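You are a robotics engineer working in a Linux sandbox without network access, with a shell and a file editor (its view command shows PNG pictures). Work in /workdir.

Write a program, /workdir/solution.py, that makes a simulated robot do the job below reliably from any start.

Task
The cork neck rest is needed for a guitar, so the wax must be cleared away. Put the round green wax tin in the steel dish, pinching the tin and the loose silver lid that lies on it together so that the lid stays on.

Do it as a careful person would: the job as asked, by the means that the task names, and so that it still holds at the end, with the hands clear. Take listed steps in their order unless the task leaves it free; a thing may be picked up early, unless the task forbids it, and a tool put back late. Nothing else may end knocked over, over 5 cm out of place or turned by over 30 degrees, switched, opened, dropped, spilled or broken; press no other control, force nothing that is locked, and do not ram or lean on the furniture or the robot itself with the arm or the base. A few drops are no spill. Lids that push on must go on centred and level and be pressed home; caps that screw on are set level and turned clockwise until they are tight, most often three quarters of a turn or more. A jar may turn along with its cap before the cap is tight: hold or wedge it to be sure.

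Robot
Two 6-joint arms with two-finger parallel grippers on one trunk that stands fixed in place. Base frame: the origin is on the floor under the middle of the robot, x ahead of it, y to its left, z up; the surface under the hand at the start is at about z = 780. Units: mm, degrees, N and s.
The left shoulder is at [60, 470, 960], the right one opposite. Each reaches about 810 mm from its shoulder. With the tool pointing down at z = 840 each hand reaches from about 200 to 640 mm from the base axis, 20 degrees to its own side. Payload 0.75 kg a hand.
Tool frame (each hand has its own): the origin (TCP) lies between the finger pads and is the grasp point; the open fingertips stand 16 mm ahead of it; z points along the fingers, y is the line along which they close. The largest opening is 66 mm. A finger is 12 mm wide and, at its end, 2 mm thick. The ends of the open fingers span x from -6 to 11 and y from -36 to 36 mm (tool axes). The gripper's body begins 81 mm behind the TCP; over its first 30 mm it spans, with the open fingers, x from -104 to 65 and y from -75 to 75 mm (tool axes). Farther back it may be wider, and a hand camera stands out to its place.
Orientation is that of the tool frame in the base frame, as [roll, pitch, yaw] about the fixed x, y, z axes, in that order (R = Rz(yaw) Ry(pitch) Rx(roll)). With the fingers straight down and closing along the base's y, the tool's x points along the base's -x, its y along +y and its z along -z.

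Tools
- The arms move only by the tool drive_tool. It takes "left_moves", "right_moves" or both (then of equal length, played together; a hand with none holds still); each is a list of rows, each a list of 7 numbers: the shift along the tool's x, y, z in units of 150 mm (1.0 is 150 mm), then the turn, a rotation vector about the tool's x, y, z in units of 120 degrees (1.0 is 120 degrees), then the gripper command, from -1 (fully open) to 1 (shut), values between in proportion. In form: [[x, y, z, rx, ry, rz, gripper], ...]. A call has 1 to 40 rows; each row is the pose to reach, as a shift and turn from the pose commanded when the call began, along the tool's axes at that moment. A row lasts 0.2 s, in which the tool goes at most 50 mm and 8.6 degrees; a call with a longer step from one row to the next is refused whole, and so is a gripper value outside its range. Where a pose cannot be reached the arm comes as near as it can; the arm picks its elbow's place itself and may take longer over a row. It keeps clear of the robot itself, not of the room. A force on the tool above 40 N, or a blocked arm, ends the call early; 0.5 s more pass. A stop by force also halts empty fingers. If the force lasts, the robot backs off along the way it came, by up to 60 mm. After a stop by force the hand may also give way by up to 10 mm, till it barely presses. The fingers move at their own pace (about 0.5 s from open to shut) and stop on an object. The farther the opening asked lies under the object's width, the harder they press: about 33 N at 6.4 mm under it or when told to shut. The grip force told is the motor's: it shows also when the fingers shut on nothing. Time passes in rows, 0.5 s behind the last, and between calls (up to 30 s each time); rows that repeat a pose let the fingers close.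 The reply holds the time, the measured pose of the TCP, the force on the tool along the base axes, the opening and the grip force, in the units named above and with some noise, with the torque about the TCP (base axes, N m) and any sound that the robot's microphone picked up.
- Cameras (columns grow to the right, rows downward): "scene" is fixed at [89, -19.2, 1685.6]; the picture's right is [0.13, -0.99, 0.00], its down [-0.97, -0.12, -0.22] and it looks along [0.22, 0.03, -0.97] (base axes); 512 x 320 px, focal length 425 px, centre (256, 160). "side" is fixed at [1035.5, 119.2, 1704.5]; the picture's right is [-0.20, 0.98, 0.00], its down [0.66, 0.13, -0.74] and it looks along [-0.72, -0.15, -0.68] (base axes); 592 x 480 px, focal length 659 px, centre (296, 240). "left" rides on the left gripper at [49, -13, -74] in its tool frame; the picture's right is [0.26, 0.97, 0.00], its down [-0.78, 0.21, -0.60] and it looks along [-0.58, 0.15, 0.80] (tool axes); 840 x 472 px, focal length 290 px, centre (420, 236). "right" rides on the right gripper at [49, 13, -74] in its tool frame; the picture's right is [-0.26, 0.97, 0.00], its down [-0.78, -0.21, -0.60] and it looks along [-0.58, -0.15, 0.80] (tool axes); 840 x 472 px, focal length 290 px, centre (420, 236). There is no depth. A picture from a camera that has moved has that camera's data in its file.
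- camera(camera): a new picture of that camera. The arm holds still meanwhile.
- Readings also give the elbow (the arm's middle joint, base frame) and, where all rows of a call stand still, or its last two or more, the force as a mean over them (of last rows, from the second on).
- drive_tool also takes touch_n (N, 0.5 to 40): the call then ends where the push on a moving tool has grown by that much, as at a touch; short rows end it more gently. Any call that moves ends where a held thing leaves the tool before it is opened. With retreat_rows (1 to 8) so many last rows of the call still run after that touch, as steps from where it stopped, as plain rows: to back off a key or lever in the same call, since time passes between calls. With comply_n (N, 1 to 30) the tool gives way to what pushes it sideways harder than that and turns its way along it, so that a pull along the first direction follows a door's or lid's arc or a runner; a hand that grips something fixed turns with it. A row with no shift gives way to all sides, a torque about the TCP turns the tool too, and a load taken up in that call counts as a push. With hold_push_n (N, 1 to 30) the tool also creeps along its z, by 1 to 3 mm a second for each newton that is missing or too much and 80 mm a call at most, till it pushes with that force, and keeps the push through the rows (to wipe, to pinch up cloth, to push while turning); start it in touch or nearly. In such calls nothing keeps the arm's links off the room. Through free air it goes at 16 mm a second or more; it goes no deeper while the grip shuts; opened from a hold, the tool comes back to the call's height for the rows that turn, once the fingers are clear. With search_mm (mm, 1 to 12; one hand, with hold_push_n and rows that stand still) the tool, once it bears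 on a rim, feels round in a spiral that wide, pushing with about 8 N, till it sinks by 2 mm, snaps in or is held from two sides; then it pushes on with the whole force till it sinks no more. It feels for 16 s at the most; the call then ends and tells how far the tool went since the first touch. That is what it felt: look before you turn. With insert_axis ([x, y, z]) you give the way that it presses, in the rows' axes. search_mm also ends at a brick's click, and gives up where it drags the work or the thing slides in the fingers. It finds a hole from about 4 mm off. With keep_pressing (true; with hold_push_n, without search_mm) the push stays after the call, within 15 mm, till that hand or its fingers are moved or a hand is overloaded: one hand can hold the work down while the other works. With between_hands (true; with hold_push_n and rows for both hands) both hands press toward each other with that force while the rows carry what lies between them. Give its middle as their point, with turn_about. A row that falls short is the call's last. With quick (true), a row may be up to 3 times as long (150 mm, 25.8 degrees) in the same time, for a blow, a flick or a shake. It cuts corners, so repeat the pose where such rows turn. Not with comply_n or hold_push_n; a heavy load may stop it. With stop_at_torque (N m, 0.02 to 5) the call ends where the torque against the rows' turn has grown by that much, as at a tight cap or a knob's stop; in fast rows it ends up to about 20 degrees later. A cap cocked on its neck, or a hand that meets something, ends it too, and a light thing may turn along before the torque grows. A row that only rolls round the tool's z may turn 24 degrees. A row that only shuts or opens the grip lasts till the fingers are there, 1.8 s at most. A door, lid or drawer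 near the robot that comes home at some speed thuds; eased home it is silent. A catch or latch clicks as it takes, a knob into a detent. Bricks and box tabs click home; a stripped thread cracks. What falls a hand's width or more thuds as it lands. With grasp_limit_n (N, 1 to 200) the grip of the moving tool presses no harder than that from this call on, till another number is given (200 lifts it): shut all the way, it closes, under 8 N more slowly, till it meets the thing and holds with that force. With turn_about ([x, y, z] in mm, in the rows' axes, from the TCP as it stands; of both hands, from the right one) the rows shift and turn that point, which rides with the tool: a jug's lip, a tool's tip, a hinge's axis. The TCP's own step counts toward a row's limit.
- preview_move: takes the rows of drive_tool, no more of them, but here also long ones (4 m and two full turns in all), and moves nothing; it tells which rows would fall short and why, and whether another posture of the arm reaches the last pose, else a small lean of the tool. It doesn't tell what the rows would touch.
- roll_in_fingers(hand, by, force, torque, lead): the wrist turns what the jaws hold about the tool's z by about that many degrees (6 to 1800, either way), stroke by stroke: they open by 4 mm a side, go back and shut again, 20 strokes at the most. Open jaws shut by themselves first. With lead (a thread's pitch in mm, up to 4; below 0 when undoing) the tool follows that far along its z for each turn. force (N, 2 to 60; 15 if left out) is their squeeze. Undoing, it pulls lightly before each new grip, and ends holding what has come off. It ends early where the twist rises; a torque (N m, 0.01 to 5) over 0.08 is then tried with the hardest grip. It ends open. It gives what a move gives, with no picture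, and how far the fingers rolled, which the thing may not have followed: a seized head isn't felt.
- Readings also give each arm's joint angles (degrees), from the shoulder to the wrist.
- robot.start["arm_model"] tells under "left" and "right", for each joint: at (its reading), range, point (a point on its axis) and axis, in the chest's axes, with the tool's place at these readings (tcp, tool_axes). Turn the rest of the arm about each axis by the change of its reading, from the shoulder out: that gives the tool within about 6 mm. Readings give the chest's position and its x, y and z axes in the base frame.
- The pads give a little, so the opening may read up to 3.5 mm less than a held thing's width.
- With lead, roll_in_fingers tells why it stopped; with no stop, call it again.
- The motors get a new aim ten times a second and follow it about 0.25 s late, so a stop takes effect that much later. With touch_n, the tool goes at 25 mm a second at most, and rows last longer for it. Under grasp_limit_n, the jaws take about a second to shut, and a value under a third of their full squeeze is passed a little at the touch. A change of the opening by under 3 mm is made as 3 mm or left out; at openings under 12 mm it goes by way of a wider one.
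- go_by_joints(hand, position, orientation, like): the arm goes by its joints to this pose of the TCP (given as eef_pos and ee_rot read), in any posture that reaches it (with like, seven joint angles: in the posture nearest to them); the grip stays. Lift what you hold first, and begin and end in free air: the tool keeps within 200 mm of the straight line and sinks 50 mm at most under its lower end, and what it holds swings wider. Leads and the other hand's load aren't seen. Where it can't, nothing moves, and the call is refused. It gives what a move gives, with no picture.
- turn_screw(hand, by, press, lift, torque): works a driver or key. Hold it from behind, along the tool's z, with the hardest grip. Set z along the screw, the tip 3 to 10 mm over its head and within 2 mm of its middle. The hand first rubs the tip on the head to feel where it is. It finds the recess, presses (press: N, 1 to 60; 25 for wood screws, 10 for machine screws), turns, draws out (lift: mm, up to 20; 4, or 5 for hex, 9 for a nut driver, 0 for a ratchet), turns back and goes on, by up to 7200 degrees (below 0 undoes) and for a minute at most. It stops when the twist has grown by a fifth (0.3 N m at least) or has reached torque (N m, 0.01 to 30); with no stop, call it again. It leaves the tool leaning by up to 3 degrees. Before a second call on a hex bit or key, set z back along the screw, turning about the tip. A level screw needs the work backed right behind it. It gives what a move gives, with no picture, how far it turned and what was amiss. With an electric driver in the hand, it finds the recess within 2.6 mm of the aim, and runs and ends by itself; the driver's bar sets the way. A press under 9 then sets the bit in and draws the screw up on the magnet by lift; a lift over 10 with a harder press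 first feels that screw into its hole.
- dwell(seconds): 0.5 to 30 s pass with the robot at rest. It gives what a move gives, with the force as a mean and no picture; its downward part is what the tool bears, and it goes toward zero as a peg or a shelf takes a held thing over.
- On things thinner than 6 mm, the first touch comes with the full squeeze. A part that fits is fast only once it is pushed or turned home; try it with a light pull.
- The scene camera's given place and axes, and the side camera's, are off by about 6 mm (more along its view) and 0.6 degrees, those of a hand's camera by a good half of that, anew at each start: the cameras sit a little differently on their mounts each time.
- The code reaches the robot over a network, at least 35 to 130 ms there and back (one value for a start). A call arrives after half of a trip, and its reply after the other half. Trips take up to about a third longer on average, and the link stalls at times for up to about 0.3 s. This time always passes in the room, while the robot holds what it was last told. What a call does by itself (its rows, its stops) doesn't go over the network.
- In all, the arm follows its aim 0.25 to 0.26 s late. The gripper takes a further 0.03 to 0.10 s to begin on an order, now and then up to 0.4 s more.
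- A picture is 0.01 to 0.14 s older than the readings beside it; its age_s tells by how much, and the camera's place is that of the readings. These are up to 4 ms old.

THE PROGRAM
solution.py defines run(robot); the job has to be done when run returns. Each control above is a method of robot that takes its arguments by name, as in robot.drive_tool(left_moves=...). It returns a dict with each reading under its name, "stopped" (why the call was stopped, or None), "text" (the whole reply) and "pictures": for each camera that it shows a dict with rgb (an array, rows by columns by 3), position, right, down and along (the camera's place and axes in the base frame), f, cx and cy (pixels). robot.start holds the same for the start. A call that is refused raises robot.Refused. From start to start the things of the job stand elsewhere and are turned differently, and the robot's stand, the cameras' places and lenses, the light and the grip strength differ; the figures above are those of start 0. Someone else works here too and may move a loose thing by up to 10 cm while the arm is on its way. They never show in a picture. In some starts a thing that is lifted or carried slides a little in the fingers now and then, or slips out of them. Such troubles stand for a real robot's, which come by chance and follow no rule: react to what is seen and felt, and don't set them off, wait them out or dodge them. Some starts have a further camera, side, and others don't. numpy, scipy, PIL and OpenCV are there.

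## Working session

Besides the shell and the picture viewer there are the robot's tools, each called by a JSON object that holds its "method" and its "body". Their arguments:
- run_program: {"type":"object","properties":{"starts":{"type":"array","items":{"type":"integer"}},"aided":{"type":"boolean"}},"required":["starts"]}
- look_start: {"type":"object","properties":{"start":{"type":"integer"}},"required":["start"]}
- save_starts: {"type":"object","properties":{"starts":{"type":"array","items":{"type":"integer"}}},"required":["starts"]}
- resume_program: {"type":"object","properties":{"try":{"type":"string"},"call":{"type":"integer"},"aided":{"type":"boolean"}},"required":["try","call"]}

Start 0 reads:
clock: 0.0
left_eef_pos: [375.9, 183.0, 1008.0]
left_ee_rot: [179.6, -0.5, 179.9]
left_wrist_force: [0.0, 0.4, 0.2]
left_moment: [-0.04, 0.0, -0.01]
left_opening: 65.9
left_finger_force: 0.1
left_joint angles: [42.2, 14.0, 0.0, 81.5, 0.1, 85.2, 42.1]
left_elbow: [156.9, 382.1, 1237.2]
right_eef_pos: [327.3, -135.6, 1045.2]
right_ee_rot: [-179.5, -0.5, -180.0]
right_wrist_force: [-0.5, -0.3, -0.2]
right_moment: [0.01, 0.02, 0.0]
right_opening: 65.9
right_finger_force: 0.1
right_joint angles: [51.3, 14.1, 0.0, 74.3, 0.1, 92.3, 51.3]
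right_elbow: [142.0, -368.0, 1236.9]
chest position: [0.1, -0.1, 960.0]
chest axes: [[1.0, -0.0002, 0.0], [0.0002, 1.0, 0.0], [0.0, 0.0, 1.0]]
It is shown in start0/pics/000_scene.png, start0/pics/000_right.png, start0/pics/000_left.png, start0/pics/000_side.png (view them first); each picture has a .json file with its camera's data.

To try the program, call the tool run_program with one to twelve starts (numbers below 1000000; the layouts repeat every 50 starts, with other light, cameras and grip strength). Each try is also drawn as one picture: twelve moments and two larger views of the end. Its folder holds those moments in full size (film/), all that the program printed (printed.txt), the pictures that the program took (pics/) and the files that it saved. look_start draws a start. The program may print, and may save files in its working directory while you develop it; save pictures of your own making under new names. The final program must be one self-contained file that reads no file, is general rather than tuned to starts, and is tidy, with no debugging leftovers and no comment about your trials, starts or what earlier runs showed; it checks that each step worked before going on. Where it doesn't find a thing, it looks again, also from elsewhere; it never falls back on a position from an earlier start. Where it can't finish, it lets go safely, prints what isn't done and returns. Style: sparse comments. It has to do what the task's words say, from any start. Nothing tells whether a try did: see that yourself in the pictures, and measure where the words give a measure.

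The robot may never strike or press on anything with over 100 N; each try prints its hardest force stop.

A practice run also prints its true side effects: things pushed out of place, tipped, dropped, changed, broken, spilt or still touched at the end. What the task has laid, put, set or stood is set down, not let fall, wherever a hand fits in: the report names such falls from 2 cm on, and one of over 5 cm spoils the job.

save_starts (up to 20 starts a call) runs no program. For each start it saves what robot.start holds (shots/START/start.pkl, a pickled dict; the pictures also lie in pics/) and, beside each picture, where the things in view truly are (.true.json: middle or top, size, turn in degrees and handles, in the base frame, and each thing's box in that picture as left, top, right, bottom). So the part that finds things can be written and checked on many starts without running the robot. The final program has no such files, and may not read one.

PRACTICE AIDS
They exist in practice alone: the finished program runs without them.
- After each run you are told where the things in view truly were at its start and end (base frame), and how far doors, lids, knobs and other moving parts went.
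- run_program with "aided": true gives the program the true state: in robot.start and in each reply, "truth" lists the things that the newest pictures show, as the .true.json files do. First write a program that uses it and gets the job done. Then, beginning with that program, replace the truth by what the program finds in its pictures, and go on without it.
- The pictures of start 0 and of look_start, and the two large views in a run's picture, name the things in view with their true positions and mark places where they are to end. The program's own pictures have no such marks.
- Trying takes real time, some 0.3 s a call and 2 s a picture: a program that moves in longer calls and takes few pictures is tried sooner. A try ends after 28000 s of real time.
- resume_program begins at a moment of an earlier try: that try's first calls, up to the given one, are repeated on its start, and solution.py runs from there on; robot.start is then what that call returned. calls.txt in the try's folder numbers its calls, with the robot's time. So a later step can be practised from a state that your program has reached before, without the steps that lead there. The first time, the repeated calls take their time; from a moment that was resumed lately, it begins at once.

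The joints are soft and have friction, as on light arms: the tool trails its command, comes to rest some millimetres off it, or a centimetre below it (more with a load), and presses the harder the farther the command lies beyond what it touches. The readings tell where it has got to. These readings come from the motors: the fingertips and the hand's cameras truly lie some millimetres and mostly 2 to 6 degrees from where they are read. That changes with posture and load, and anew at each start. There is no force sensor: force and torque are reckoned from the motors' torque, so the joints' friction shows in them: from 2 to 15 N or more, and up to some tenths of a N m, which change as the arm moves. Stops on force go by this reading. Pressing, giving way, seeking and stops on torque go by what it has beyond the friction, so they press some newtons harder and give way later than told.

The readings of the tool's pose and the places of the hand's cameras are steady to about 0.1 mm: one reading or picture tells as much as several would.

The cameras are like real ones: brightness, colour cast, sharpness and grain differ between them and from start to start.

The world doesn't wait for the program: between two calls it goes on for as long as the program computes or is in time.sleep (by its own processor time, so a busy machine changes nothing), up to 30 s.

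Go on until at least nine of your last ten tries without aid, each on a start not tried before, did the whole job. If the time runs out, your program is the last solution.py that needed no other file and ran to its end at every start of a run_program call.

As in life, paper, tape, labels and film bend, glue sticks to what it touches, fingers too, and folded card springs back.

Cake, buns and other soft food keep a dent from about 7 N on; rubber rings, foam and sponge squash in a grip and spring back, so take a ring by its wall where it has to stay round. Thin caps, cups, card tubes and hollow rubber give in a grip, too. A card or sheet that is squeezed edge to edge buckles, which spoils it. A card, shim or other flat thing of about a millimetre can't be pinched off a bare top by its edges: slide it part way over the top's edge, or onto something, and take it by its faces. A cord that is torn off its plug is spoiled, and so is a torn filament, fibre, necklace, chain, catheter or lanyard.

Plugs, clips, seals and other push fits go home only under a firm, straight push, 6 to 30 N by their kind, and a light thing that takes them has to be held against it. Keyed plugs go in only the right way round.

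```bash
cd /workdir; ls -laR . | head -60; for f in start0/pics/*.json; do echo $f; cat $f; echo; done; nproc; python3 -c "import cv2, scipy, numpy; print(cv2.__version__, scipy.__version__, numpy.__version__)"
```

```text
.:
total 16
drwxr-xr-x  4 agent agent 4096 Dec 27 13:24 .
drwxr-xr-x 22 root  root  4096 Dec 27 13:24 ..
drwxr-xr-x  2 agent agent 4096 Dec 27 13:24 pics
drwxr-xr-x  3 agent agent 4096 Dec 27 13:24 start0

./pics:
total 8
drwxr-xr-x 2 agent agent 4096 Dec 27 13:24 .
drwxr-xr-x 4 agent agent 4096 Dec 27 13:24 ..

./start0:
total 12
drwxr-xr-x 3 agent agent 4096 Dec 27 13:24 .
drwxr-xr-x 4 agent agent 4096 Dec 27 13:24 ..
drwxr-xr-x 2 agent agent 4096 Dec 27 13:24 pics

./start0/pics:
total 1836
drwxr-xr-x 2 agent agent   4096 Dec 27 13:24 .
drwxr-xr-x 3 agent agent   4096 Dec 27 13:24 ..
-rw-r--r-- 1 agent agent    191 Jan  1  1970 000_left.json
-rw-r--r-- 1 agent agent 577279 Jan  1  1970 000_left.png
-rw-r--r-- 1 agent agent    199 Jan  1  1970 000_right.json
-rw-r--r-- 1 agent agent 560208 Jan  1  1970 000_right.png
-rw-r--r-- 1 agent agent    194 Jan  1  1970 000_scene.json
-rw-r--r-- 1 agent agent 250991 Jan  1  1970 000_scene.png
-rw-r--r-- 1 agent agent    196 Jan  1  1970 000_side.json
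-rw-r--r-- 1 agent agent 459473 Jan  1  1970 000_side.png
start0/pics/000_left.json
{"position": [327.4, 169.7, 1082.9], "right": [-0.2546, 0.967, 0.01], "down": [0.7812, 0.1996, 0.5916], "along": [0.57, 0.1585, -0.8062], "f": 289.6, "cx": 420.0, "cy": 236.0, "age_s": 0.029}
start0/pics/000_right.json
{"position": [279.5, -122.8, 1119.5], "right": [0.2564, 0.9665, -0.0105], "down": [0.7799, -0.2005, 0.5928], "along": [0.5709, -0.1601, -0.8052], "f": 289.6, "cx": 420.0, "cy": 236.0, "age_s": 0.022}
start0/pics/000_scene.json
{"position": [89.0, -19.2, 1685.6], "right": [0.1264, -0.992, 0.0], "down": [-0.9667, -0.1232, -0.2242], "along": [0.2224, 0.0283, -0.9745], "f": 424.6, "cx": 256.0, "cy": 160.0, "age_s": 0.019}
start0/pics/000_side.json
{"position": [1035.5, 119.2, 1704.5], "right": [-0.197, 0.9804, 0.0], "down": [0.6635, 0.1334, -0.7362], "along": [-0.7218, -0.1451, -0.6768], "f": 659.4, "cx": 296.0, "cy": 240.0, "age_s": 0.031}
2
4.12.0 1.16.1 2.3.5
```

View /workdir/start0/pics/000_scene.png

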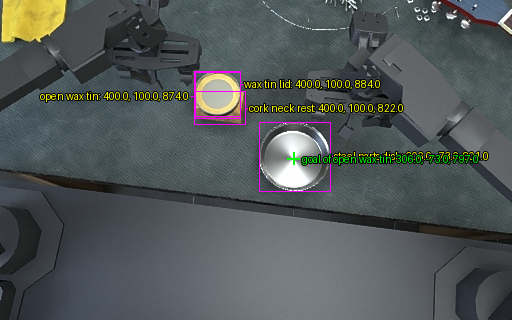

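View /workdir/start0/pics/000_side.png

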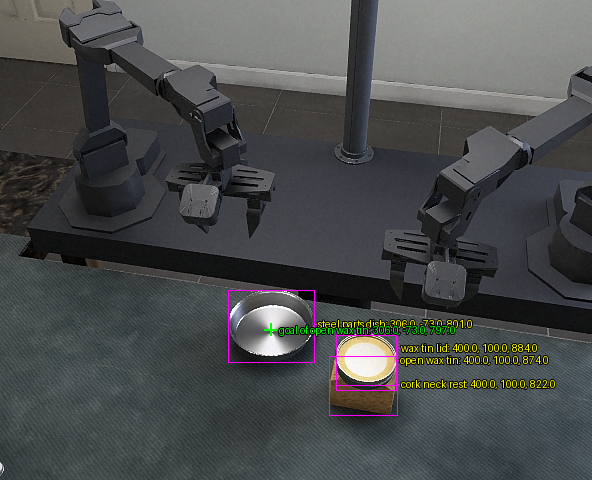

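View /workdir/start0/pics/000_left.png

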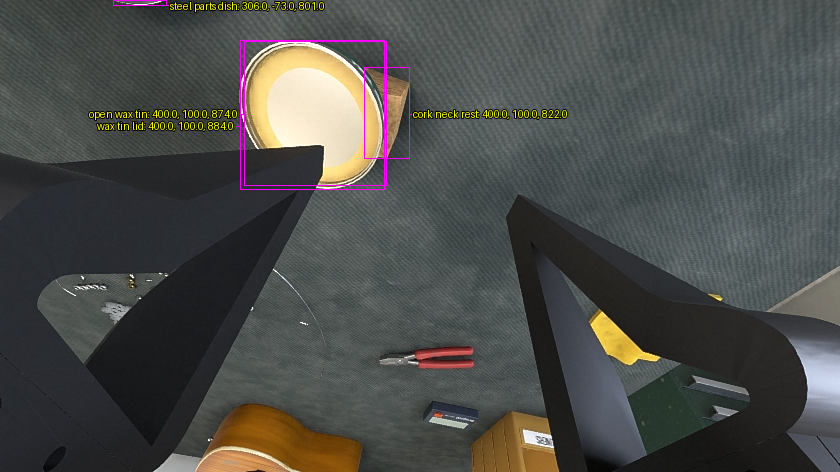

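View /workdir/start0/pics/000_right.png

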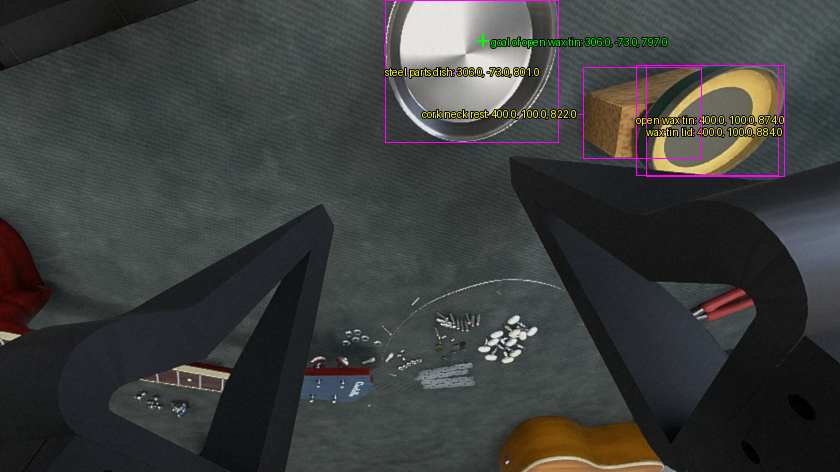

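{"method": "save_starts", "body": {"starts": [0,1,2,3,4,5,6,7,8,9,10,11,12,13,14,15,16,17,18,19]}}

```text
shots/0: start.pkl, pics/000_scene.true.json, pics/000_right.true.json, pics/000_left.true.json, pics/000_side.true.json
shots/1: start.pkl, pics/000_scene.true.json, pics/000_right.true.json, pics/000_left.true.json, pics/000_side.true.json
shots/2: start.pkl, pics/000_scene.true.json, pics/000_right.true.json, pics/000_left.true.json, pics/000_side.true.json
shots/3: start.pkl, pics/000_scene.true.json, pics/000_right.true.json, pics/000_left.true.json, pics/000_side.true.json
shots/4: start.pkl, pics/000_scene.true.json, pics/000_right.true.json, pics/000_left.true.json, pics/000_side.true.json
shots/5: start.pkl, pics/000_scene.true.json, pics/000_right.true.json, pics/000_left.true.json, pics/000_side.true.json
shots/6: start.pkl, pics/000_scene.true.json, pics/000_right.true.json, pics/000_left.true.json, pics/000_side.true.json
shots/7: start.pkl, pics/000_scene.true.json, pics/000_right.true.json, pics/000_left.true.json, pics/000_side.true.json
shots/8: start.pkl, pics/000_scene.true.json, pics/000_right.true.json, pics/000_left.true.json, pics/000_side.true.json
shots/9: start.pkl, pics/000_scene.true.json, pics/000_right.true.json, pics/000_left.true.json, pics/000_side.true.json
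shots/10: start.pkl, pics/000_scene.true.json, pics/000_right.true.json, pics/000_left.true.json, pics/000_side.true.json
shots/11: start.pkl, pics/000_scene.true.json, pics/000_right.true.json, pics/000_left.true.json, pics/000_side.true.json
shots/12: start.pkl, pics/000_scene.true.json, pics/000_right.true.json, pics/000_left.true.json, pics/000_side.true.json
shots/13: start.pkl, pics/000_scene.true.json, pics/000_right.true.json, pics/000_left.true.json, pics/000_side.true.json
shots/14: start.pkl, pics/000_scene.true.json, pics/000_right.true.json, pics/000_left.true.json, pics/000_side.true.json
shots/15: start.pkl, pics/000_scene.true.json, pics/000_right.true.json, pics/000_left.true.json, pics/000_side.true.json
shots/16: start.pkl, pics/000_scene.true.json, pics/000_right.true.json, pics/000_left.true.json, pics/000_side.true.json
shots/17: start.pkl, pics/000_scene.true.json, pics/000_right.true.json, pics/000_left.true.json, pics/000_side.true.json
shots/18: start.pkl, pics/000_scene.true.json, pics/000_right.true.json, pics/000_left.true.json, pics/000_side.true.json
shots/19: start.pkl, pics/000_scene.true.json, pics/000_right.true.json, pics/000_left.true.json, pics/000_side.true.json
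```

```bash
cd /workdir; cat shots/0/pics/000_scene.true.json; echo; ls shots/0 shots/0/pics; python3 -c "
import pickle
s=pickle.load(open('shots/0/start.pkl','rb'))
for k,v in s.items():
    if k=='pictures':
        for c,p in v.items(): print(c,{a:(b.shape if a=='rgb' else b) for a,b in p.items()})
    else: print(k,repr(v))
"
```

```text
{"time_s": 0.0, "things": [{"name": "open wax tin", "centre": [400.0, 100.0, 874.0], "size": [90.0, 90.0, 22.0], "yaw": -90.0, "tilt": 0, "foot_top_z": [863.0, 885.0], "box": [195, 72, 240, 118]}, {"name": "steel parts dish", "centre": [306.0, -73.0, 801.0], "size": [150.0, 146.0, 42.0], "yaw": 127.0, "tilt": 0, "foot_top_z": [780.0, 822.0], "box": [259, 122, 330, 191]}, {"name": "wax tin lid", "centre": [400.0, 100.0, 884.0], "size": [95.0, 95.0, 8.0], "yaw": -90.0, "tilt": 0, "foot_top_z": [880.0, 888.0], "box": [194, 71, 240, 116]}, {"name": "cork neck rest", "centre": [400.0, 100.0, 822.0], "size": [100.0, 50.0, 84.0], "yaw": -90.0, "tilt": 0, "foot_top_z": [780.0, 864.0], "box": [194, 91, 245, 124]}]}
shots/0:
pics
start.pkl

shots/0/pics:
000_left.json
000_left.png
000_left.true.json
000_right.json
000_right.png
000_right.true.json
000_scene.json
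000_scene.png
000_scene.true.json
000_side.json
000_side.png
000_side.true.json
stopped None
text 'clock: 0.0\nleft_eef_pos: [375.9, 183.0, 1008.0]\nleft_ee_rot: [179.6, -0.5, 179.9]\nleft_wrist_force: [0.0, 0.4, 0.2]\nleft_moment: [-0.04, 0.0, -0.01]\nleft_opening: 65.9\nleft_finger_force: 0.1\nleft_joint angles: [42.2, 14.0, 0.0, 81.5, 0.1, 85.2, 42.1]\nleft_elbow: [156.9, 382.1, 1237.2]\nright_eef_pos: [327.3, -135.6, 1045.2]\nright_ee_rot: [-179.5, -0.5, -180.0]\nright_wrist_force: [-0.5, -0.3, -0.2]\nright_moment: [0.01, 0.02, 0.0]\nright_opening: 65.9\nright_finger_force: 0.1\nright_joint angles: [51.3, 14.1, 0.0, 74.3, 0.1, 92.3, 51.3]\nright_elbow: [142.0, -368.0, 1236.9]\nchest position: [0.1, -0.1, 960.0]\nchest axes: [[1.0, -0.0002, 0.0], [0.0002, 1.0, 0.0], [0.0, 0.0, 1.0]]'
clock 0.0
left_eef_pos [375.9, 183.0, 1008.0]
left_ee_rot [179.6, -0.5, 179.9]
left_wrist_force [0.0, 0.4, 0.2]
left_moment [-0.04, 0.0, -0.01]
left_opening 65.9
left_finger_force 0.1
left_joint angles [42.2, 14.0, 0.0, 81.5, 0.1, 85.2, 42.1]
left_elbow [156.9, 382.1, 1237.2]
right_eef_pos [327.3, -135.6, 1045.2]
right_ee_rot [-179.5, -0.5, -180.0]
right_wrist_force [-0.5, -0.3, -0.2]
right_moment [0.01, 0.02, 0.0]
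right_opening 65.9
right_finger_force 0.1
right_joint angles [51.3, 14.1, 0.0, 74.3, 0.1, 92.3, 51.3]
right_elbow [142.0, -368.0, 1236.9]
chest position [0.1, -0.1, 960.0]
chest axes [[1.0, -0.0002, 0.0], [0.0002, 1.0, 0.0], [0.0, 0.0, 1.0]]
scene {'position': array([  89. ,  -19.2, 1685.6]), 'right': array([ 0.1264, -0.992 ,  0.    ]), 'down': array([-0.9667, -0.1232, -0.2242]), 'along': array([ 0.2224,  0.0283, -0.9745]), 'f': 424.6, 'cx': 256.0, 'cy': 160.0, 'age_s': 0.019, 'rgb': (320, 512, 3)}
right {'position': array([ 279.5, -122.8, 1119.5]), 'right': array([ 0.2564,  0.9665, -0.0105]), 'down': array([ 0.7799, -0.2005,  0.5928]), 'along': array([ 0.5709, -0.1601, -0.8052]), 'f': 289.6, 'cx': 420.0, 'cy': 236.0, 'age_s': 0.022, 'rgb': (472, 840, 3)}
left {'position': array([ 327.4,  169.7, 1082.9]), 'right': array([-0.2546,  0.967 ,  0.01  ]), 'down': array([0.7812, 0.1996, 0.5916]), 'along': array([ 0.57  ,  0.1585, -0.8062]), 'f': 289.6, 'cx': 420.0, 'cy': 236.0, 'age_s': 0.029, 'rgb': (472, 840, 3)}
side {'position': array([1035.5,  119.2, 1704.5]), 'right': array([-0.197 ,  0.9804,  0.    ]), 'down': array([ 0.6635,  0.1334, -0.7362]), 'along': array([-0.7218, -0.1451, -0.6768]), 'f': 659.4, 'cx': 296.0, 'cy': 240.0, 'age_s': 0.031, 'rgb': (480, 592, 3)}
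arm_model {'left': {'at': [42.23, 14.05, 0.0, 81.46, 0.09, 85.2, 42.11], 'range': [[-175.0, 175.0], [-104.0, 70.0], [0.0, 0.0], [2.0, 178.0], [-175.0, 175.0], [-105.0, 126.0], [-175.0, 175.0]], 'point': [[60.0, 470.0, -48.0], [60.0, 470.0, 0.0], [60.0, 470.0, 0.0], [156.7, 382.2, 276.6], [304.1, 248.5, 257.4], [377.8, 181.6, 247.8], [376.8, 182.3, 143.0]], 'axis': [[0.0, 0.0, -1.0], [0.672, 0.7405, 0.0], [0.0, 0.0, 0.0], [0.672, 0.7405, 0.0], [-0.7371, 0.6689, 0.096], [0.6719, 0.7406, -0.0016], [0.0102, -0.0071, 0.9999]], 'slides': [False, False, False, False, False, False, False], 'tcp': [375.9, 183.0, 48.0], 'tool_axes': [[-1.0, 0.001, 0.0094], [0.0011, 1.0, 0.0071], [-0.0094, 0.0071, -0.9999]]}, 'right': {'at': [51.34, 14.07, 0.0, 74.33, 0.06, 92.33, 51.31], 'range': [[-175.0, 175.0], [-104.0, 70.0], [0.0, 0.0], [2.0, 178.0], [-175.0, 175.0], [-105.0, 126.0], [-175.0, 175.0]], 'point': [[60.0, -470.0, -48.1], [60.0, -470.0, 0.0], [60.0, -470.0, 0.0], [141.7, -367.9, 276.5], [266.6, -211.8, 282.1], [329.0, -133.8, 284.9], [328.1, -134.7, 180.1]], 'axis': [[0.0, 0.0, 1.0], [-0.7809, 0.6247, 0.0], [0.0, 0.0, 0.0], [-0.7809, 0.6247, 0.0], [0.6245, 0.7806, 0.0279], [-0.7809, 0.6247, 0.001], [-0.0087, -0.0093, -0.9999]], 'slides': [False, False, False, False, False, False, False], 'tcp': [327.3, -135.6, 85.2], 'tool_axes': [[-1.0, 0.0003, 0.0079], [0.0002, 1.0, -0.0093], [-0.0079, -0.0093, -0.9999]]}}
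```

{"method": "save_starts", "body": {"starts": [20,21,22,23,24,25,26,27,28,29,30,31,32,33,34,35,36,37,38,39]}}

```text
shots/20: start.pkl, pics/000_scene.true.json, pics/000_right.true.json, pics/000_left.true.json, pics/000_side.true.json
shots/21: start.pkl, pics/000_scene.true.json, pics/000_right.true.json, pics/000_left.true.json, pics/000_side.true.json
shots/22: start.pkl, pics/000_scene.true.json, pics/000_right.true.json, pics/000_left.true.json, pics/000_side.true.json
shots/23: start.pkl, pics/000_scene.true.json, pics/000_right.true.json, pics/000_left.true.json, pics/000_side.true.json
shots/24: start.pkl, pics/000_scene.true.json, pics/000_right.true.json, pics/000_left.true.json, pics/000_side.true.json
shots/25: start.pkl, pics/000_scene.true.json, pics/000_right.true.json, pics/000_left.true.json, pics/000_side.true.json
shots/26: start.pkl, pics/000_scene.true.json, pics/000_right.true.json, pics/000_left.true.json, pics/000_side.true.json
shots/27: start.pkl, pics/000_scene.true.json, pics/000_right.true.json, pics/000_left.true.json, pics/000_side.true.json
shots/28: start.pkl, pics/000_scene.true.json, pics/000_right.true.json, pics/000_left.true.json, pics/000_side.true.json
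shots/29: start.pkl, pics/000_scene.true.json, pics/000_right.true.json, pics/000_left.true.json, pics/000_side.true.json
shots/30: start.pkl, pics/000_scene.true.json, pics/000_right.true.json, pics/000_left.true.json, pics/000_side.true.json
shots/31: start.pkl, pics/000_scene.true.json, pics/000_right.true.json, pics/000_left.true.json, pics/000_side.true.json
shots/32: start.pkl, pics/000_scene.true.json, pics/000_right.true.json, pics/000_left.true.json, pics/000_side.true.json
shots/33: start.pkl, pics/000_scene.true.json, pics/000_right.true.json, pics/000_left.true.json, pics/000_side.true.json
shots/34: start.pkl, pics/000_scene.true.json, pics/000_right.true.json, pics/000_left.true.json, pics/000_side.true.json
shots/35: start.pkl, pics/000_scene.true.json, pics/000_right.true.json, pics/000_left.true.json, pics/000_side.true.json
shots/36: start.pkl, pics/000_scene.true.json, pics/000_right.true.json, pics/000_left.true.json, pics/000_side.true.json
shots/37: start.pkl, pics/000_scene.true.json, pics/000_right.true.json, pics/000_left.true.json, pics/000_side.true.json
shots/38: start.pkl, pics/000_scene.true.json, pics/000_right.true.json, pics/000_left.true.json, pics/000_side.true.json
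shots/39: start.pkl, pics/000_scene.true.json, pics/000_right.true.json, pics/000_left.true.json, pics/000_side.true.json
```

```bash
cd /workdir; cat > tab.py <<'E'
import json,glob,pickle,os,numpy as np
for i in range(50):
    if not os.path.exists(f'shots/{i}'): continue
    T={}
    for f in glob.glob(f'shots/{i}/pics/*.true.json'):
        for t in json.load(open(f))['things']: T[t['name']]=t
    s=pickle.load(open(f'shots/{i}/start.pkl','rb'))
    print(i,list(s['pictures'].keys()), s['left_eef_pos'],s['right_eef_pos'], s['chest position'], s['pictures']['scene']['position'], s['pictures']['scene']['f'])
    for n in sorted(T):
        t=T[n]; print('    ',n,t['centre'],t['size'],t['yaw'],t['tilt'],t['foot_top_z'])
E
python3 tab.py
```

```text
0 ['scene', 'right', 'left', 'side'] [375.9, 183.0, 1008.0] [327.3, -135.6, 1045.2] [0.1, -0.1, 960.0] [  89.   -19.2 1685.6] 424.6
     cork neck rest [400.0, 100.0, 822.0] [100.0, 50.0, 84.0] -90.0 0 [780.0, 864.0]
     open wax tin [400.0, 100.0, 874.0] [90.0, 90.0, 22.0] -90.0 0 [863.0, 885.0]
     steel parts dish [306.0, -73.0, 801.0] [150.0, 146.0, 42.0] 127.0 0 [780.0, 822.0]
     wax tin lid [400.0, 100.0, 884.0] [95.0, 95.0, 8.0] -90.0 0 [880.0, 888.0]
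1 ['scene', 'right', 'left', 'side'] [321.2, 148.4, 1008.7] [334.3, -116.9, 1033.0] [0.0, 0.1, 960.1] [ -43.9  -31.  1644.7] 439.6
     cork neck rest [400.0, 100.0, 822.0] [100.0, 50.0, 84.0] -90.0 0 [780.0, 864.0]
     loose string post [708.0, -132.0, 783.0] [30.0, 6.0, 6.0] -176.0 0 [780.0, 786.0]
     open wax tin [400.0, 100.0, 874.0] [90.0, 90.0, 22.0] -90.0 0 [863.0, 885.0]
     steel parts dish [309.0, -107.0, 801.0] [150.0, 146.0, 42.0] -30.0 0 [780.0, 822.0]
     wax tin lid [400.0, 100.0, 884.0] [95.0, 95.0, 8.0] -90.0 0 [880.0, 888.0]
2 ['scene', 'right', 'left', 'side'] [366.1, 201.9, 1007.9] [316.3, -159.2, 1039.6] [0.0, -0.1, 960.1] [ 785.8   34.4 1685.3] 418.4
     cork neck rest [500.0, 100.0, 822.0] [100.0, 50.0, 84.0] -90.0 0 [780.0, 864.0]
     open wax tin [500.0, 100.0, 874.0] [90.0, 90.0, 22.0] -90.0 0 [863.0, 885.0]
     steel parts dish [603.0, -78.0, 801.0] [150.0, 146.0, 42.0] 110.0 0 [780.0, 822.0]
     wax tin lid [500.0, 100.0, 884.0] [95.0, 95.0, 8.0] -90.0 0 [880.0, 888.0]
3 ['scene', 'right', 'left', 'side'] [265.8, 116.0, 1087.2] [318.3, -155.5, 1058.7] [-0.0, -0.1, 960.1] [ 525.7  -70.1 1688. ] 431.3
     cork neck rest [450.0, 100.0, 822.0] [100.0, 50.0, 84.0] -90.0 0 [780.0, 864.0]
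     open wax tin [450.0, 100.0, 874.0] [90.0, 90.0, 22.0] -90.0 0 [863.0, 885.0]
     steel parts dish [413.0, -95.0, 801.0] [150.0, 146.0, 42.0] -137.0 0 [780.0, 822.0]
     wax tin lid [450.0, 100.0, 884.0] [95.0, 95.0, 8.0] -90.0 0 [880.0, 888.0]
4 ['scene', 'right', 'left', 'side'] [324.1, 721.8, 1069.9] [261.5, -125.6, 1078.8] [-0.0, -0.1, 960.1] [ 729.9  270.4 1858. ] 422.7
     cork neck rest [500.0, 100.0, 822.0] [100.0, 50.0, 84.0] -90.0 0 [780.0, 864.0]
     open wax tin [500.0, 100.0, 874.0] [90.0, 90.0, 22.0] -90.0 0 [863.0, 885.0]
     steel parts dish [450.0, -88.0, 801.0] [150.0, 146.0, 42.0] -115.0 0 [780.0, 822.0]
     wax tin lid [500.0, 100.0, 884.0] [95.0, 95.0, 8.0] -90.0 0 [880.0, 888.0]
5 ['scene', 'right', 'left', 'side'] [344.5, 81.7, 1007.0] [378.5, -177.7, 1007.5] [-0.1, 0.0, 959.9] [ 465.3 -171.3 1734.9] 439.6
     cork neck rest [450.0, 50.0, 822.0] [100.0, 50.0, 84.0] -90.0 0 [780.0, 864.0]
     loose string post [769.0, -201.0, 783.0] [30.0, 6.0, 6.0] 174.0 0 [780.0, 786.0]
     open wax tin [450.0, 50.0, 874.0] [90.0, 90.0, 22.0] -90.0 0 [863.0, 885.0]Traceback (most recent call last):
  File "/workdir/tab.py", line 10, in <module>
    t=T[n]; print('    ',n,t['centre'],t['size'],t['yaw'],t['tilt'],t['foot_top_z'])
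                                       ~^^^^^^^^
KeyError: 'size'
```

```bash
cd /workdir; cat > tab.py <<'E'
import json,glob,pickle,os,numpy as np
for i in range(50):
    if not os.path.exists(f'shots/{i}'): continue
    T={}
    for f in glob.glob(f'shots/{i}/pics/*.true.json'):
        for t in json.load(open(f))['things']: T[t['name']]=t
    s=pickle.load(open(f'shots/{i}/start.pkl','rb'))
    def g(n):
        t=T.get(n)
        return (t['centre'],t.get('size'),t.get('yaw')) if t else None
    print(i,len(s['pictures']), np.round(s['left_eef_pos']),np.round(s['right_eef_pos']), np.round(s['pictures']['scene']['position']), 'rest',*g('cork neck rest'),'tin',*g('open wax tin')[:2],'dish',*g('steel parts dish')[:2], [n for n in T if n not in('cork neck rest','open wax tin','steel parts dish','wax tin lid')])
E
python3 tab.py; cat shots/5/pics/000_scene.true.json
```

```text
0 4 [ 376.  183. 1008.] [ 327. -136. 1045.] [  89.  -19. 1686.] rest [400.0, 100.0, 822.0] [100.0, 50.0, 84.0] -90.0 tin [400.0, 100.0, 874.0] [90.0, 90.0, 22.0] dish [306.0, -73.0, 801.0] [150.0, 146.0, 42.0] []
1 4 [ 321.  148. 1009.] [ 334. -117. 1033.] [ -44.  -31. 1645.] rest [400.0, 100.0, 822.0] [100.0, 50.0, 84.0] -90.0 tin [400.0, 100.0, 874.0] [90.0, 90.0, 22.0] dish [309.0, -107.0, 801.0] [150.0, 146.0, 42.0] ['loose string post']
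2 4 [ 366.  202. 1008.] [ 316. -159. 1040.] [ 786.   34. 1685.] rest [500.0, 100.0, 822.0] [100.0, 50.0, 84.0] -90.0 tin [500.0, 100.0, 874.0] [90.0, 90.0, 22.0] dish [603.0, -78.0, 801.0] [150.0, 146.0, 42.0] []
3 4 [ 266.  116. 1087.] [ 318. -156. 1059.] [ 526.  -70. 1688.] rest [450.0, 100.0, 822.0] [100.0, 50.0, 84.0] -90.0 tin [450.0, 100.0, 874.0] [90.0, 90.0, 22.0] dish [413.0, -95.0, 801.0] [150.0, 146.0, 42.0] []
4 4 [ 324.  722. 1070.] [ 262. -126. 1079.] [ 730.  270. 1858.] rest [500.0, 100.0, 822.0] [100.0, 50.0, 84.0] -90.0 tin [500.0, 100.0, 874.0] [90.0, 90.0, 22.0] dish [450.0, -88.0, 801.0] [150.0, 146.0, 42.0] []
5 4 [ 344.   82. 1007.] [ 378. -178. 1008.] [ 465. -171. 1735.] rest [450.0, 50.0, 822.0] [100.0, 50.0, 84.0] -90.0 tin [450.0, 50.0, 874.0] [90.0, 90.0, 22.0] dish [599.0, -136.0, 801.0] [150.0, 146.0, 42.0] ['loose string post', 'red guitar A-string tuning key', 'red guitar low E-string tuning key']
6 4 [ 344.   83. 1007.] [ 314. -164. 1106.] [ 353.  -44. 1729.] rest [450.0, 50.0, 822.0] [100.0, 50.0, 84.0] -90.0 tin [450.0, 50.0, 874.0] [90.0, 90.0, 22.0] dish [521.0, -134.0, 801.0] [150.0, 146.0, 42.0] []
7 4 [ 323.  144. 1008.] [ 334. -118. 1052.] [ 389.   -5. 1712.] rest [450.0, 100.0, 822.0] [100.0, 50.0, 84.0] -90.0 tin [450.0, 100.0, 874.0] [90.0, 90.0, 22.0] dish [415.0, -103.0, 801.0] [150.0, 146.0, 42.0] []
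8 4 [ 376.  185. 1008.] [ 266. -117. 1096.] [ 434.   56. 1702.] rest [450.0, 100.0, 822.0] [100.0, 50.0, 84.0] -90.0 tin [450.0, 100.0, 874.0] [90.0, 90.0, 22.0] dish [439.0, -76.0, 801.0] [150.0, 146.0, 42.0] []
9 4 [ 315.  162. 1104.] [ 276.  -88. 1061.] [ 540. -190. 1687.] rest [450.0, 100.0, 822.0] [100.0, 50.0, 84.0] -90.0 tin [450.0, 100.0, 874.0] [90.0, 90.0, 22.0] dish [474.0, -86.0, 801.0] [150.0, 146.0, 42.0] []
10 4 [ 325.  140. 1008.] [ 322. -148. 1054.] [ 547.  217. 1675.] rest [450.0, 50.0, 822.0] [100.0, 50.0, 84.0] -90.0 tin [450.0, 50.0, 874.0] [90.0, 90.0, 22.0] dish [505.0, -133.0, 801.0] [150.0, 146.0, 42.0] []
11 4 [ 312.  169. 1102.] [ 319. -154. 1059.] [ 465.  118. 1664.] rest [450.0, 100.0, 822.0] [100.0, 50.0, 84.0] -90.0 tin [450.0, 100.0, 874.0] [90.0, 90.0, 22.0] dish [355.0, -75.0, 801.0] [150.0, 146.0, 42.0] []
12 4 [ 322.  724. 1053.] [ 275.  -94. 1073.] [ 710.  168. 1857.] rest [450.0, 100.0, 822.0] [100.0, 50.0, 84.0] -90.0 tin [450.0, 100.0, 874.0] [90.0, 90.0, 22.0] dish [425.0, -81.0, 801.0] [150.0, 146.0, 42.0] ['polishing cloth']
13 4 [ 312.  168. 1072.] [ 323. -145. 1008.] [ 428.   89. 1746.] rest [450.0, 100.0, 822.0] [100.0, 50.0, 84.0] -90.0 tin [450.0, 100.0, 874.0] [90.0, 90.0, 22.0] dish [581.0, -85.0, 801.0] [150.0, 146.0, 42.0] []
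14 4 [ 328.  133. 1008.] [ 345. -237. 1055.] [  86. -234. 1634.] rest [400.0, 50.0, 822.0] [100.0, 50.0, 84.0] -90.0 tin [400.0, 50.0, 874.0] [90.0, 90.0, 22.0] dish [294.0, -118.0, 801.0] [150.0, 146.0, 42.0] ['red guitar low E-string tuning key', 'red guitar A-string tuning key', 'red guitar D-string tuning key', 'loose string post', 'low E string post', 'low E tuner']
15 4 [313. 730. 996.] [ 329. -130. 1008.] [ 564.  189. 1874.] rest [500.0, 100.0, 822.0] [100.0, 50.0, 84.0] -90.0 tin [500.0, 100.0, 874.0] [90.0, 90.0, 22.0] dish [425.0, -55.0, 801.0] [150.0, 146.0, 42.0] []
16 4 [ 317.  159. 1066.] [ 267. -115. 1087.] [ 336.   41. 1682.] rest [400.0, 100.0, 822.0] [100.0, 50.0, 84.0] -90.0 tin [400.0, 100.0, 874.0] [90.0, 90.0, 22.0] dish [305.0, -86.0, 801.0] [150.0, 146.0, 42.0] []
17 4 [ 334.  117. 1008.] [ 323. -145. 1058.] [ 518.   64. 1705.] rest [400.0, 50.0, 822.0] [100.0, 50.0, 84.0] -90.0 tin [400.0, 50.0, 874.0] [90.0, 90.0, 22.0] dish [470.0, -146.0, 801.0] [150.0, 146.0, 42.0] []
18 4 [ 263.  122. 1079.] [ 326. -140. 1037.] [ 126.   12. 1665.] rest [450.0, 100.0, 822.0] [100.0, 50.0, 84.0] -90.0 tin [450.0, 100.0, 874.0] [90.0, 90.0, 22.0] dish [464.0, -93.0, 801.0] [150.0, 146.0, 42.0] []
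19 4 [ 316.  160. 1046.] [ 332. -122. 1034.] [ 603.  109. 1709.] rest [450.0, 100.0, 822.0] [100.0, 50.0, 84.0] -90.0 tin [450.0, 100.0, 874.0] [90.0, 90.0, 22.0] dish [544.0, -69.0, 801.0] [150.0, 146.0, 42.0] []
20 4 [349. 689. 996.] [ 376. -240. 1066.] [ 106.  193. 1893.] rest [500.0, 50.0, 822.0] [100.0, 50.0, 84.0] -90.0 tin [500.0, 50.0, 874.0] [90.0, 90.0, 22.0] dish [473.0, -147.0, 801.0] [150.0, 146.0, 42.0] ['polishing cloth']
21 4 [ 314.  164. 1045.] [ 328. -133. 1054.] [ 544.  -62. 1679.] rest [500.0, 100.0, 822.0] [100.0, 50.0, 84.0] -90.0 tin [500.0, 100.0, 874.0] [90.0, 90.0, 22.0] dish [424.0, -82.0, 801.0] [150.0, 146.0, 42.0] []
22 4 [ 314.  165. 1081.] [ 321. -148. 1008.] [ 685. -130. 1682.] rest [450.0, 100.0, 822.0] [100.0, 50.0, 84.0] -90.0 tin [450.0, 100.0, 874.0] [90.0, 90.0, 22.0] dish [520.0, -97.0, 801.0] [150.0, 146.0, 42.0] []
23 4 [ 330.  128. 1031.] [ 264. -120. 1096.] [ 680.   22. 1970.] rest [450.0, 100.0, 822.0] [100.0, 50.0, 84.0] -90.0 tin [450.0, 100.0, 874.0] [90.0, 90.0, 22.0] dish [356.0, -117.0, 801.0] [150.0, 146.0, 42.0] []
24 4 [ 330.  131. 1008.] [ 262. -124. 1072.] [ 552.   18. 1641.] rest [450.0, 100.0, 822.0] [100.0, 50.0, 84.0] -90.0 tin [450.0, 100.0, 874.0] [90.0, 90.0, 22.0] dish [353.0, -94.0, 801.0] [150.0, 146.0, 42.0] []
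25 4 [ 334.  118. 1037.] [ 278.  -81. 1077.] [ 684. -347. 1967.] rest [500.0, 100.0, 822.0] [100.0, 50.0, 84.0] -90.0 tin [500.0, 100.0, 874.0] [90.0, 90.0, 22.0] dish [537.0, -74.0, 801.0] [150.0, 146.0, 42.0] []
26 4 [ 340.   97. 1008.] [ 314. -164. 1074.] [ 427.  -64. 1703.] rest [450.0, 50.0, 822.0] [100.0, 50.0, 84.0] -90.0 tin [450.0, 50.0, 874.0] [90.0, 90.0, 22.0] dish [406.0, -154.0, 801.0] [150.0, 146.0, 42.0] []
27 4 [ 329.  132. 1008.] [ 328. -132. 1007.] [ 267.  -19. 1707.] rest [450.0, 100.0, 822.0] [100.0, 50.0, 84.0] -90.0 tin [450.0, 100.0, 874.0] [90.0, 90.0, 22.0] dish [509.0, -99.0, 801.0] [150.0, 146.0, 42.0] []
28 4 [ 327.  136. 1007.] [ 394. -208. 1008.] [  62.  -85. 1656.] rest [400.0, 100.0, 822.0] [100.0, 50.0, 84.0] -90.0 tin [400.0, 100.0, 874.0] [90.0, 90.0, 22.0] dish [380.0, -86.0, 801.0] [150.0, 146.0, 42.0] ['red guitar low E-string tuning key', 'red guitar A-string tuning key', 'red guitar D-string tuning key', 'loose string post', 'A string post', 'A tuner', 'D string post']
29 4 [ 328.  135. 1053.] [ 278.  -83. 1082.] [ 526.   57. 1655.] rest [450.0, 100.0, 822.0] [100.0, 50.0, 84.0] -90.0 tin [450.0, 100.0, 874.0] [90.0, 90.0, 22.0] dish [402.0, -72.0, 801.0] [150.0, 146.0, 42.0] []
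30 4 [ 324.  143. 1008.] [ 273.  -99. 1076.] [ 654.  -72. 1688.] rest [450.0, 100.0, 822.0] [100.0, 50.0, 84.0] -90.0 tin [450.0, 100.0, 874.0] [90.0, 90.0, 22.0] dish [508.0, -101.0, 801.0] [150.0, 146.0, 42.0] []
31 4 [ 321.  724. 1056.] [ 274.  -95. 1081.] [ 735.  444. 1880.] rest [500.0, 100.0, 822.0] [100.0, 50.0, 84.0] -90.0 tin [500.0, 100.0, 874.0] [90.0, 90.0, 22.0] dish [596.0, -72.0, 801.0] [150.0, 146.0, 42.0] []
32 4 [ 392.  219. 1008.] [ 327. -136. 1009.] [ 341. -137. 1737.] rest [450.0, 100.0, 822.0] [100.0, 50.0, 84.0] -90.0 tin [450.0, 100.0, 874.0] [90.0, 90.0, 22.0] dish [576.0, -80.0, 801.0] [150.0, 146.0, 42.0] []
33 4 [ 315.  164. 1103.] [ 331. -126. 1007.] [ 563.   48. 1684.] rest [500.0, 100.0, 822.0] [100.0, 50.0, 84.0] -90.0 tin [500.0, 100.0, 874.0] [90.0, 90.0, 22.0] dish [448.0, -74.0, 801.0] [150.0, 146.0, 42.0] []
34 4 [ 328.  133. 1007.] [ 314. -164. 1106.] [ 665.   18. 1654.] rest [450.0, 100.0, 822.0] [100.0, 50.0, 84.0] -90.0 tin [450.0, 100.0, 874.0] [90.0, 90.0, 22.0] dish [457.0, -115.0, 801.0] [150.0, 146.0, 42.0] []
35 4 [ 320.  153. 1036.] [ 337. -106. 1007.] [ 695.  192. 1668.] rest [500.0, 100.0, 822.0] [100.0, 50.0, 84.0] -90.0 tin [500.0, 100.0, 874.0] [90.0, 90.0, 22.0] dish [604.0, -79.0, 801.0] [150.0, 146.0, 42.0] []
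36 4 [ 328.  134. 1008.] [ 263. -123. 1089.] [ 588. -108. 1719.] rest [450.0, 50.0, 822.0] [100.0, 50.0, 84.0] -90.0 tin [450.0, 50.0, 874.0] [90.0, 90.0, 22.0] dish [527.0, -121.0, 801.0] [150.0, 146.0, 42.0] []
37 4 [ 326.  139. 1008.] [ 275.  -92. 1079.] [ 584.   75. 1665.] rest [450.0, 100.0, 822.0] [100.0, 50.0, 84.0] -90.0 tin [450.0, 100.0, 874.0] [90.0, 90.0, 22.0] dish [456.0, -74.0, 801.0] [150.0, 146.0, 42.0] []
38 4 [ 315.  163. 1079.] [ 321. -150. 1008.] [ 332.  -50. 1666.] rest [500.0, 100.0, 822.0] [100.0, 50.0, 84.0] -90.0 tin [500.0, 100.0, 874.0] [90.0, 90.0, 22.0] dish [422.0, -50.0, 801.0] [150.0, 146.0, 42.0] []
39 4 [ 327.  137. 1008.] [ 318. -156. 1032.] [ 612.  -29. 1671.] rest [450.0, 100.0, 822.0] [100.0, 50.0, 84.0] -90.0 tin [450.0, 100.0, 874.0] [90.0, 90.0, 22.0] dish [459.0, -108.0, 801.0] [150.0, 146.0, 42.0] []
{"time_s": 0.0, "things": [{"name": "open wax tin", "centre": [450.0, 50.0, 874.0], "size": [90.0, 90.0, 22.0], "yaw": -90.0, "tilt": 0, "foot_top_z": [863.0, 885.0], "box": [267, 101, 312, 147]}, {"name": "steel parts dish", "centre": [599.0, -136.0, 801.0], "size": [150.0, 146.0, 42.0], "yaw": 178.0, "tilt": 0, "foot_top_z": [780.0, 822.0], "box": [290, 200, 363, 274]}, {"name": "wax tin lid", "centre": [450.0, 50.0, 884.0], "size": [95.0, 95.0, 8.0], "yaw": -90.0, "tilt": 0, "foot_top_z": [880.0, 888.0], "box": [266, 100, 313, 146]}, {"name": "cork neck rest", "centre": [450.0, 50.0, 822.0], "size": [100.0, 50.0, 84.0], "yaw": -90.0, "tilt": 0, "foot_top_z": [780.0, 864.0], "box": [268, 139, 294, 159]}, {"name": "loose string post", "centre": [739.0, -224.0, 783.0], "size": [30.0, 6.0, 6.0], "yaw": -151.0, "tilt": 0, "foot_top_z": [780.0, 786.0], "box": [367, 297, 381, 302]}, {"name": "loose string post", "centre": [751.0, -209.0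, 783.0], "size": [30.0, 6.0, 6.0], "yaw": -175.0, "tilt": 0, "foot_top_z": [780.0, 786.0], "box": [374, 291, 389, 297]}, {"name": "loose string post", "centre": [755.0, -225.0, 783.0], "size": [30.0, 6.0, 6.0], "yaw": -128.0, "tilt": 0, "foot_top_z": [780.0, 786.0], "box": [375, 297, 388, 307]}, {"name": "loose string post", "centre": [758.0, -182.0, 783.0], "size": [30.0, 6.0, 6.0], "yaw": -176.0, "tilt": 0, "foot_top_z": [780.0, 786.0], "box": [382, 280, 396, 286]}, {"name": "loose string post", "centre": [766.0, -163.0, 783.0], "size": [30.0, 6.0, 6.0], "yaw": 167.0, "tilt": 0, "foot_top_z": [780.0, 786.0], "box": [388, 271, 402, 281]}, {"name": "loose string post", "centre": [767.0, -174.0, 783.0], "size": [30.0, 6.0, 6.0], "yaw": 172.0, "tilt": 0, "foot_top_z": [780.0, 786.0], "box": [387, 277, 401, 285]}, {"name": "loose string post", "centre": [769.0, -201.0, 783.0], "size": [30.0, 6.0, 6.0], "yaw": 174.0, "tilt": 0, "foot_top_z": [780.0, 786.0], "box": [384, 290, 398, 298]}, {"name": "red guitar A-string tuning key", "centre": [715.0, -433.0, 845.0], "handles": [[713.0, -432.0, 845.0]], "moves": "turns", "axis": [-0.79, 0.61, 0.0], "pivot": [723.0, -440.0, 845.0], "now": 0.0, "shut_open": [0.0, 360.0]}, {"name": "red guitar low E-string tuning key", "centre": [693.0, -464.0, 850.0], "handles": [[691.0, -462.0, 850.0]], "moves": "turns", "axis": [-0.79, 0.61, 0.0], "pivot": [701.0, -470.0, 850.0], "now": 0.0, "shut_open": [0.0, 360.0]}]}
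```

```bash
cd /workdir; cat > mont.py <<'E'
import sys,cv2,numpy as np
def mont(files,out,cols,scale=1.0,labels=None):
    ims=[cv2.imread(f) if isinstance(f,str) else f for f in files]
    h=max(i.shape[0] for i in ims); w=max(i.shape[1] for i in ims)
    rows=(len(ims)+cols-1)//cols
    M=np.zeros((rows*h,cols*w,3),np.uint8)
    for k,i in enumerate(ims):
        i=i.copy()
        if labels: cv2.putText(i,str(labels[k]),(4,18),0,0.6,(0,255,255),2)
        M[k//cols*h:k//cols*h+i.shape[0],k%cols*w:k%cols*w+i.shape[1]]=i
    if scale!=1: M=cv2.resize(M,None,fx=scale,fy=scale,interpolation=cv2.INTER_AREA if scale<1 else cv2.INTER_CUBIC)
    cv2.imwrite(out,M)
E
python3 -c "
from mont import mont
mont([f'shots/{i}/pics/000_scene.png' for i in range(16)],'pics/m_scene0.png',4,1,list(range(16)))
mont([f'shots/{i}/pics/000_side.png' for i in range(12)],'pics/m_side0.png',4,0.85,list(range(12)))
"
```

```text
(no output)
```

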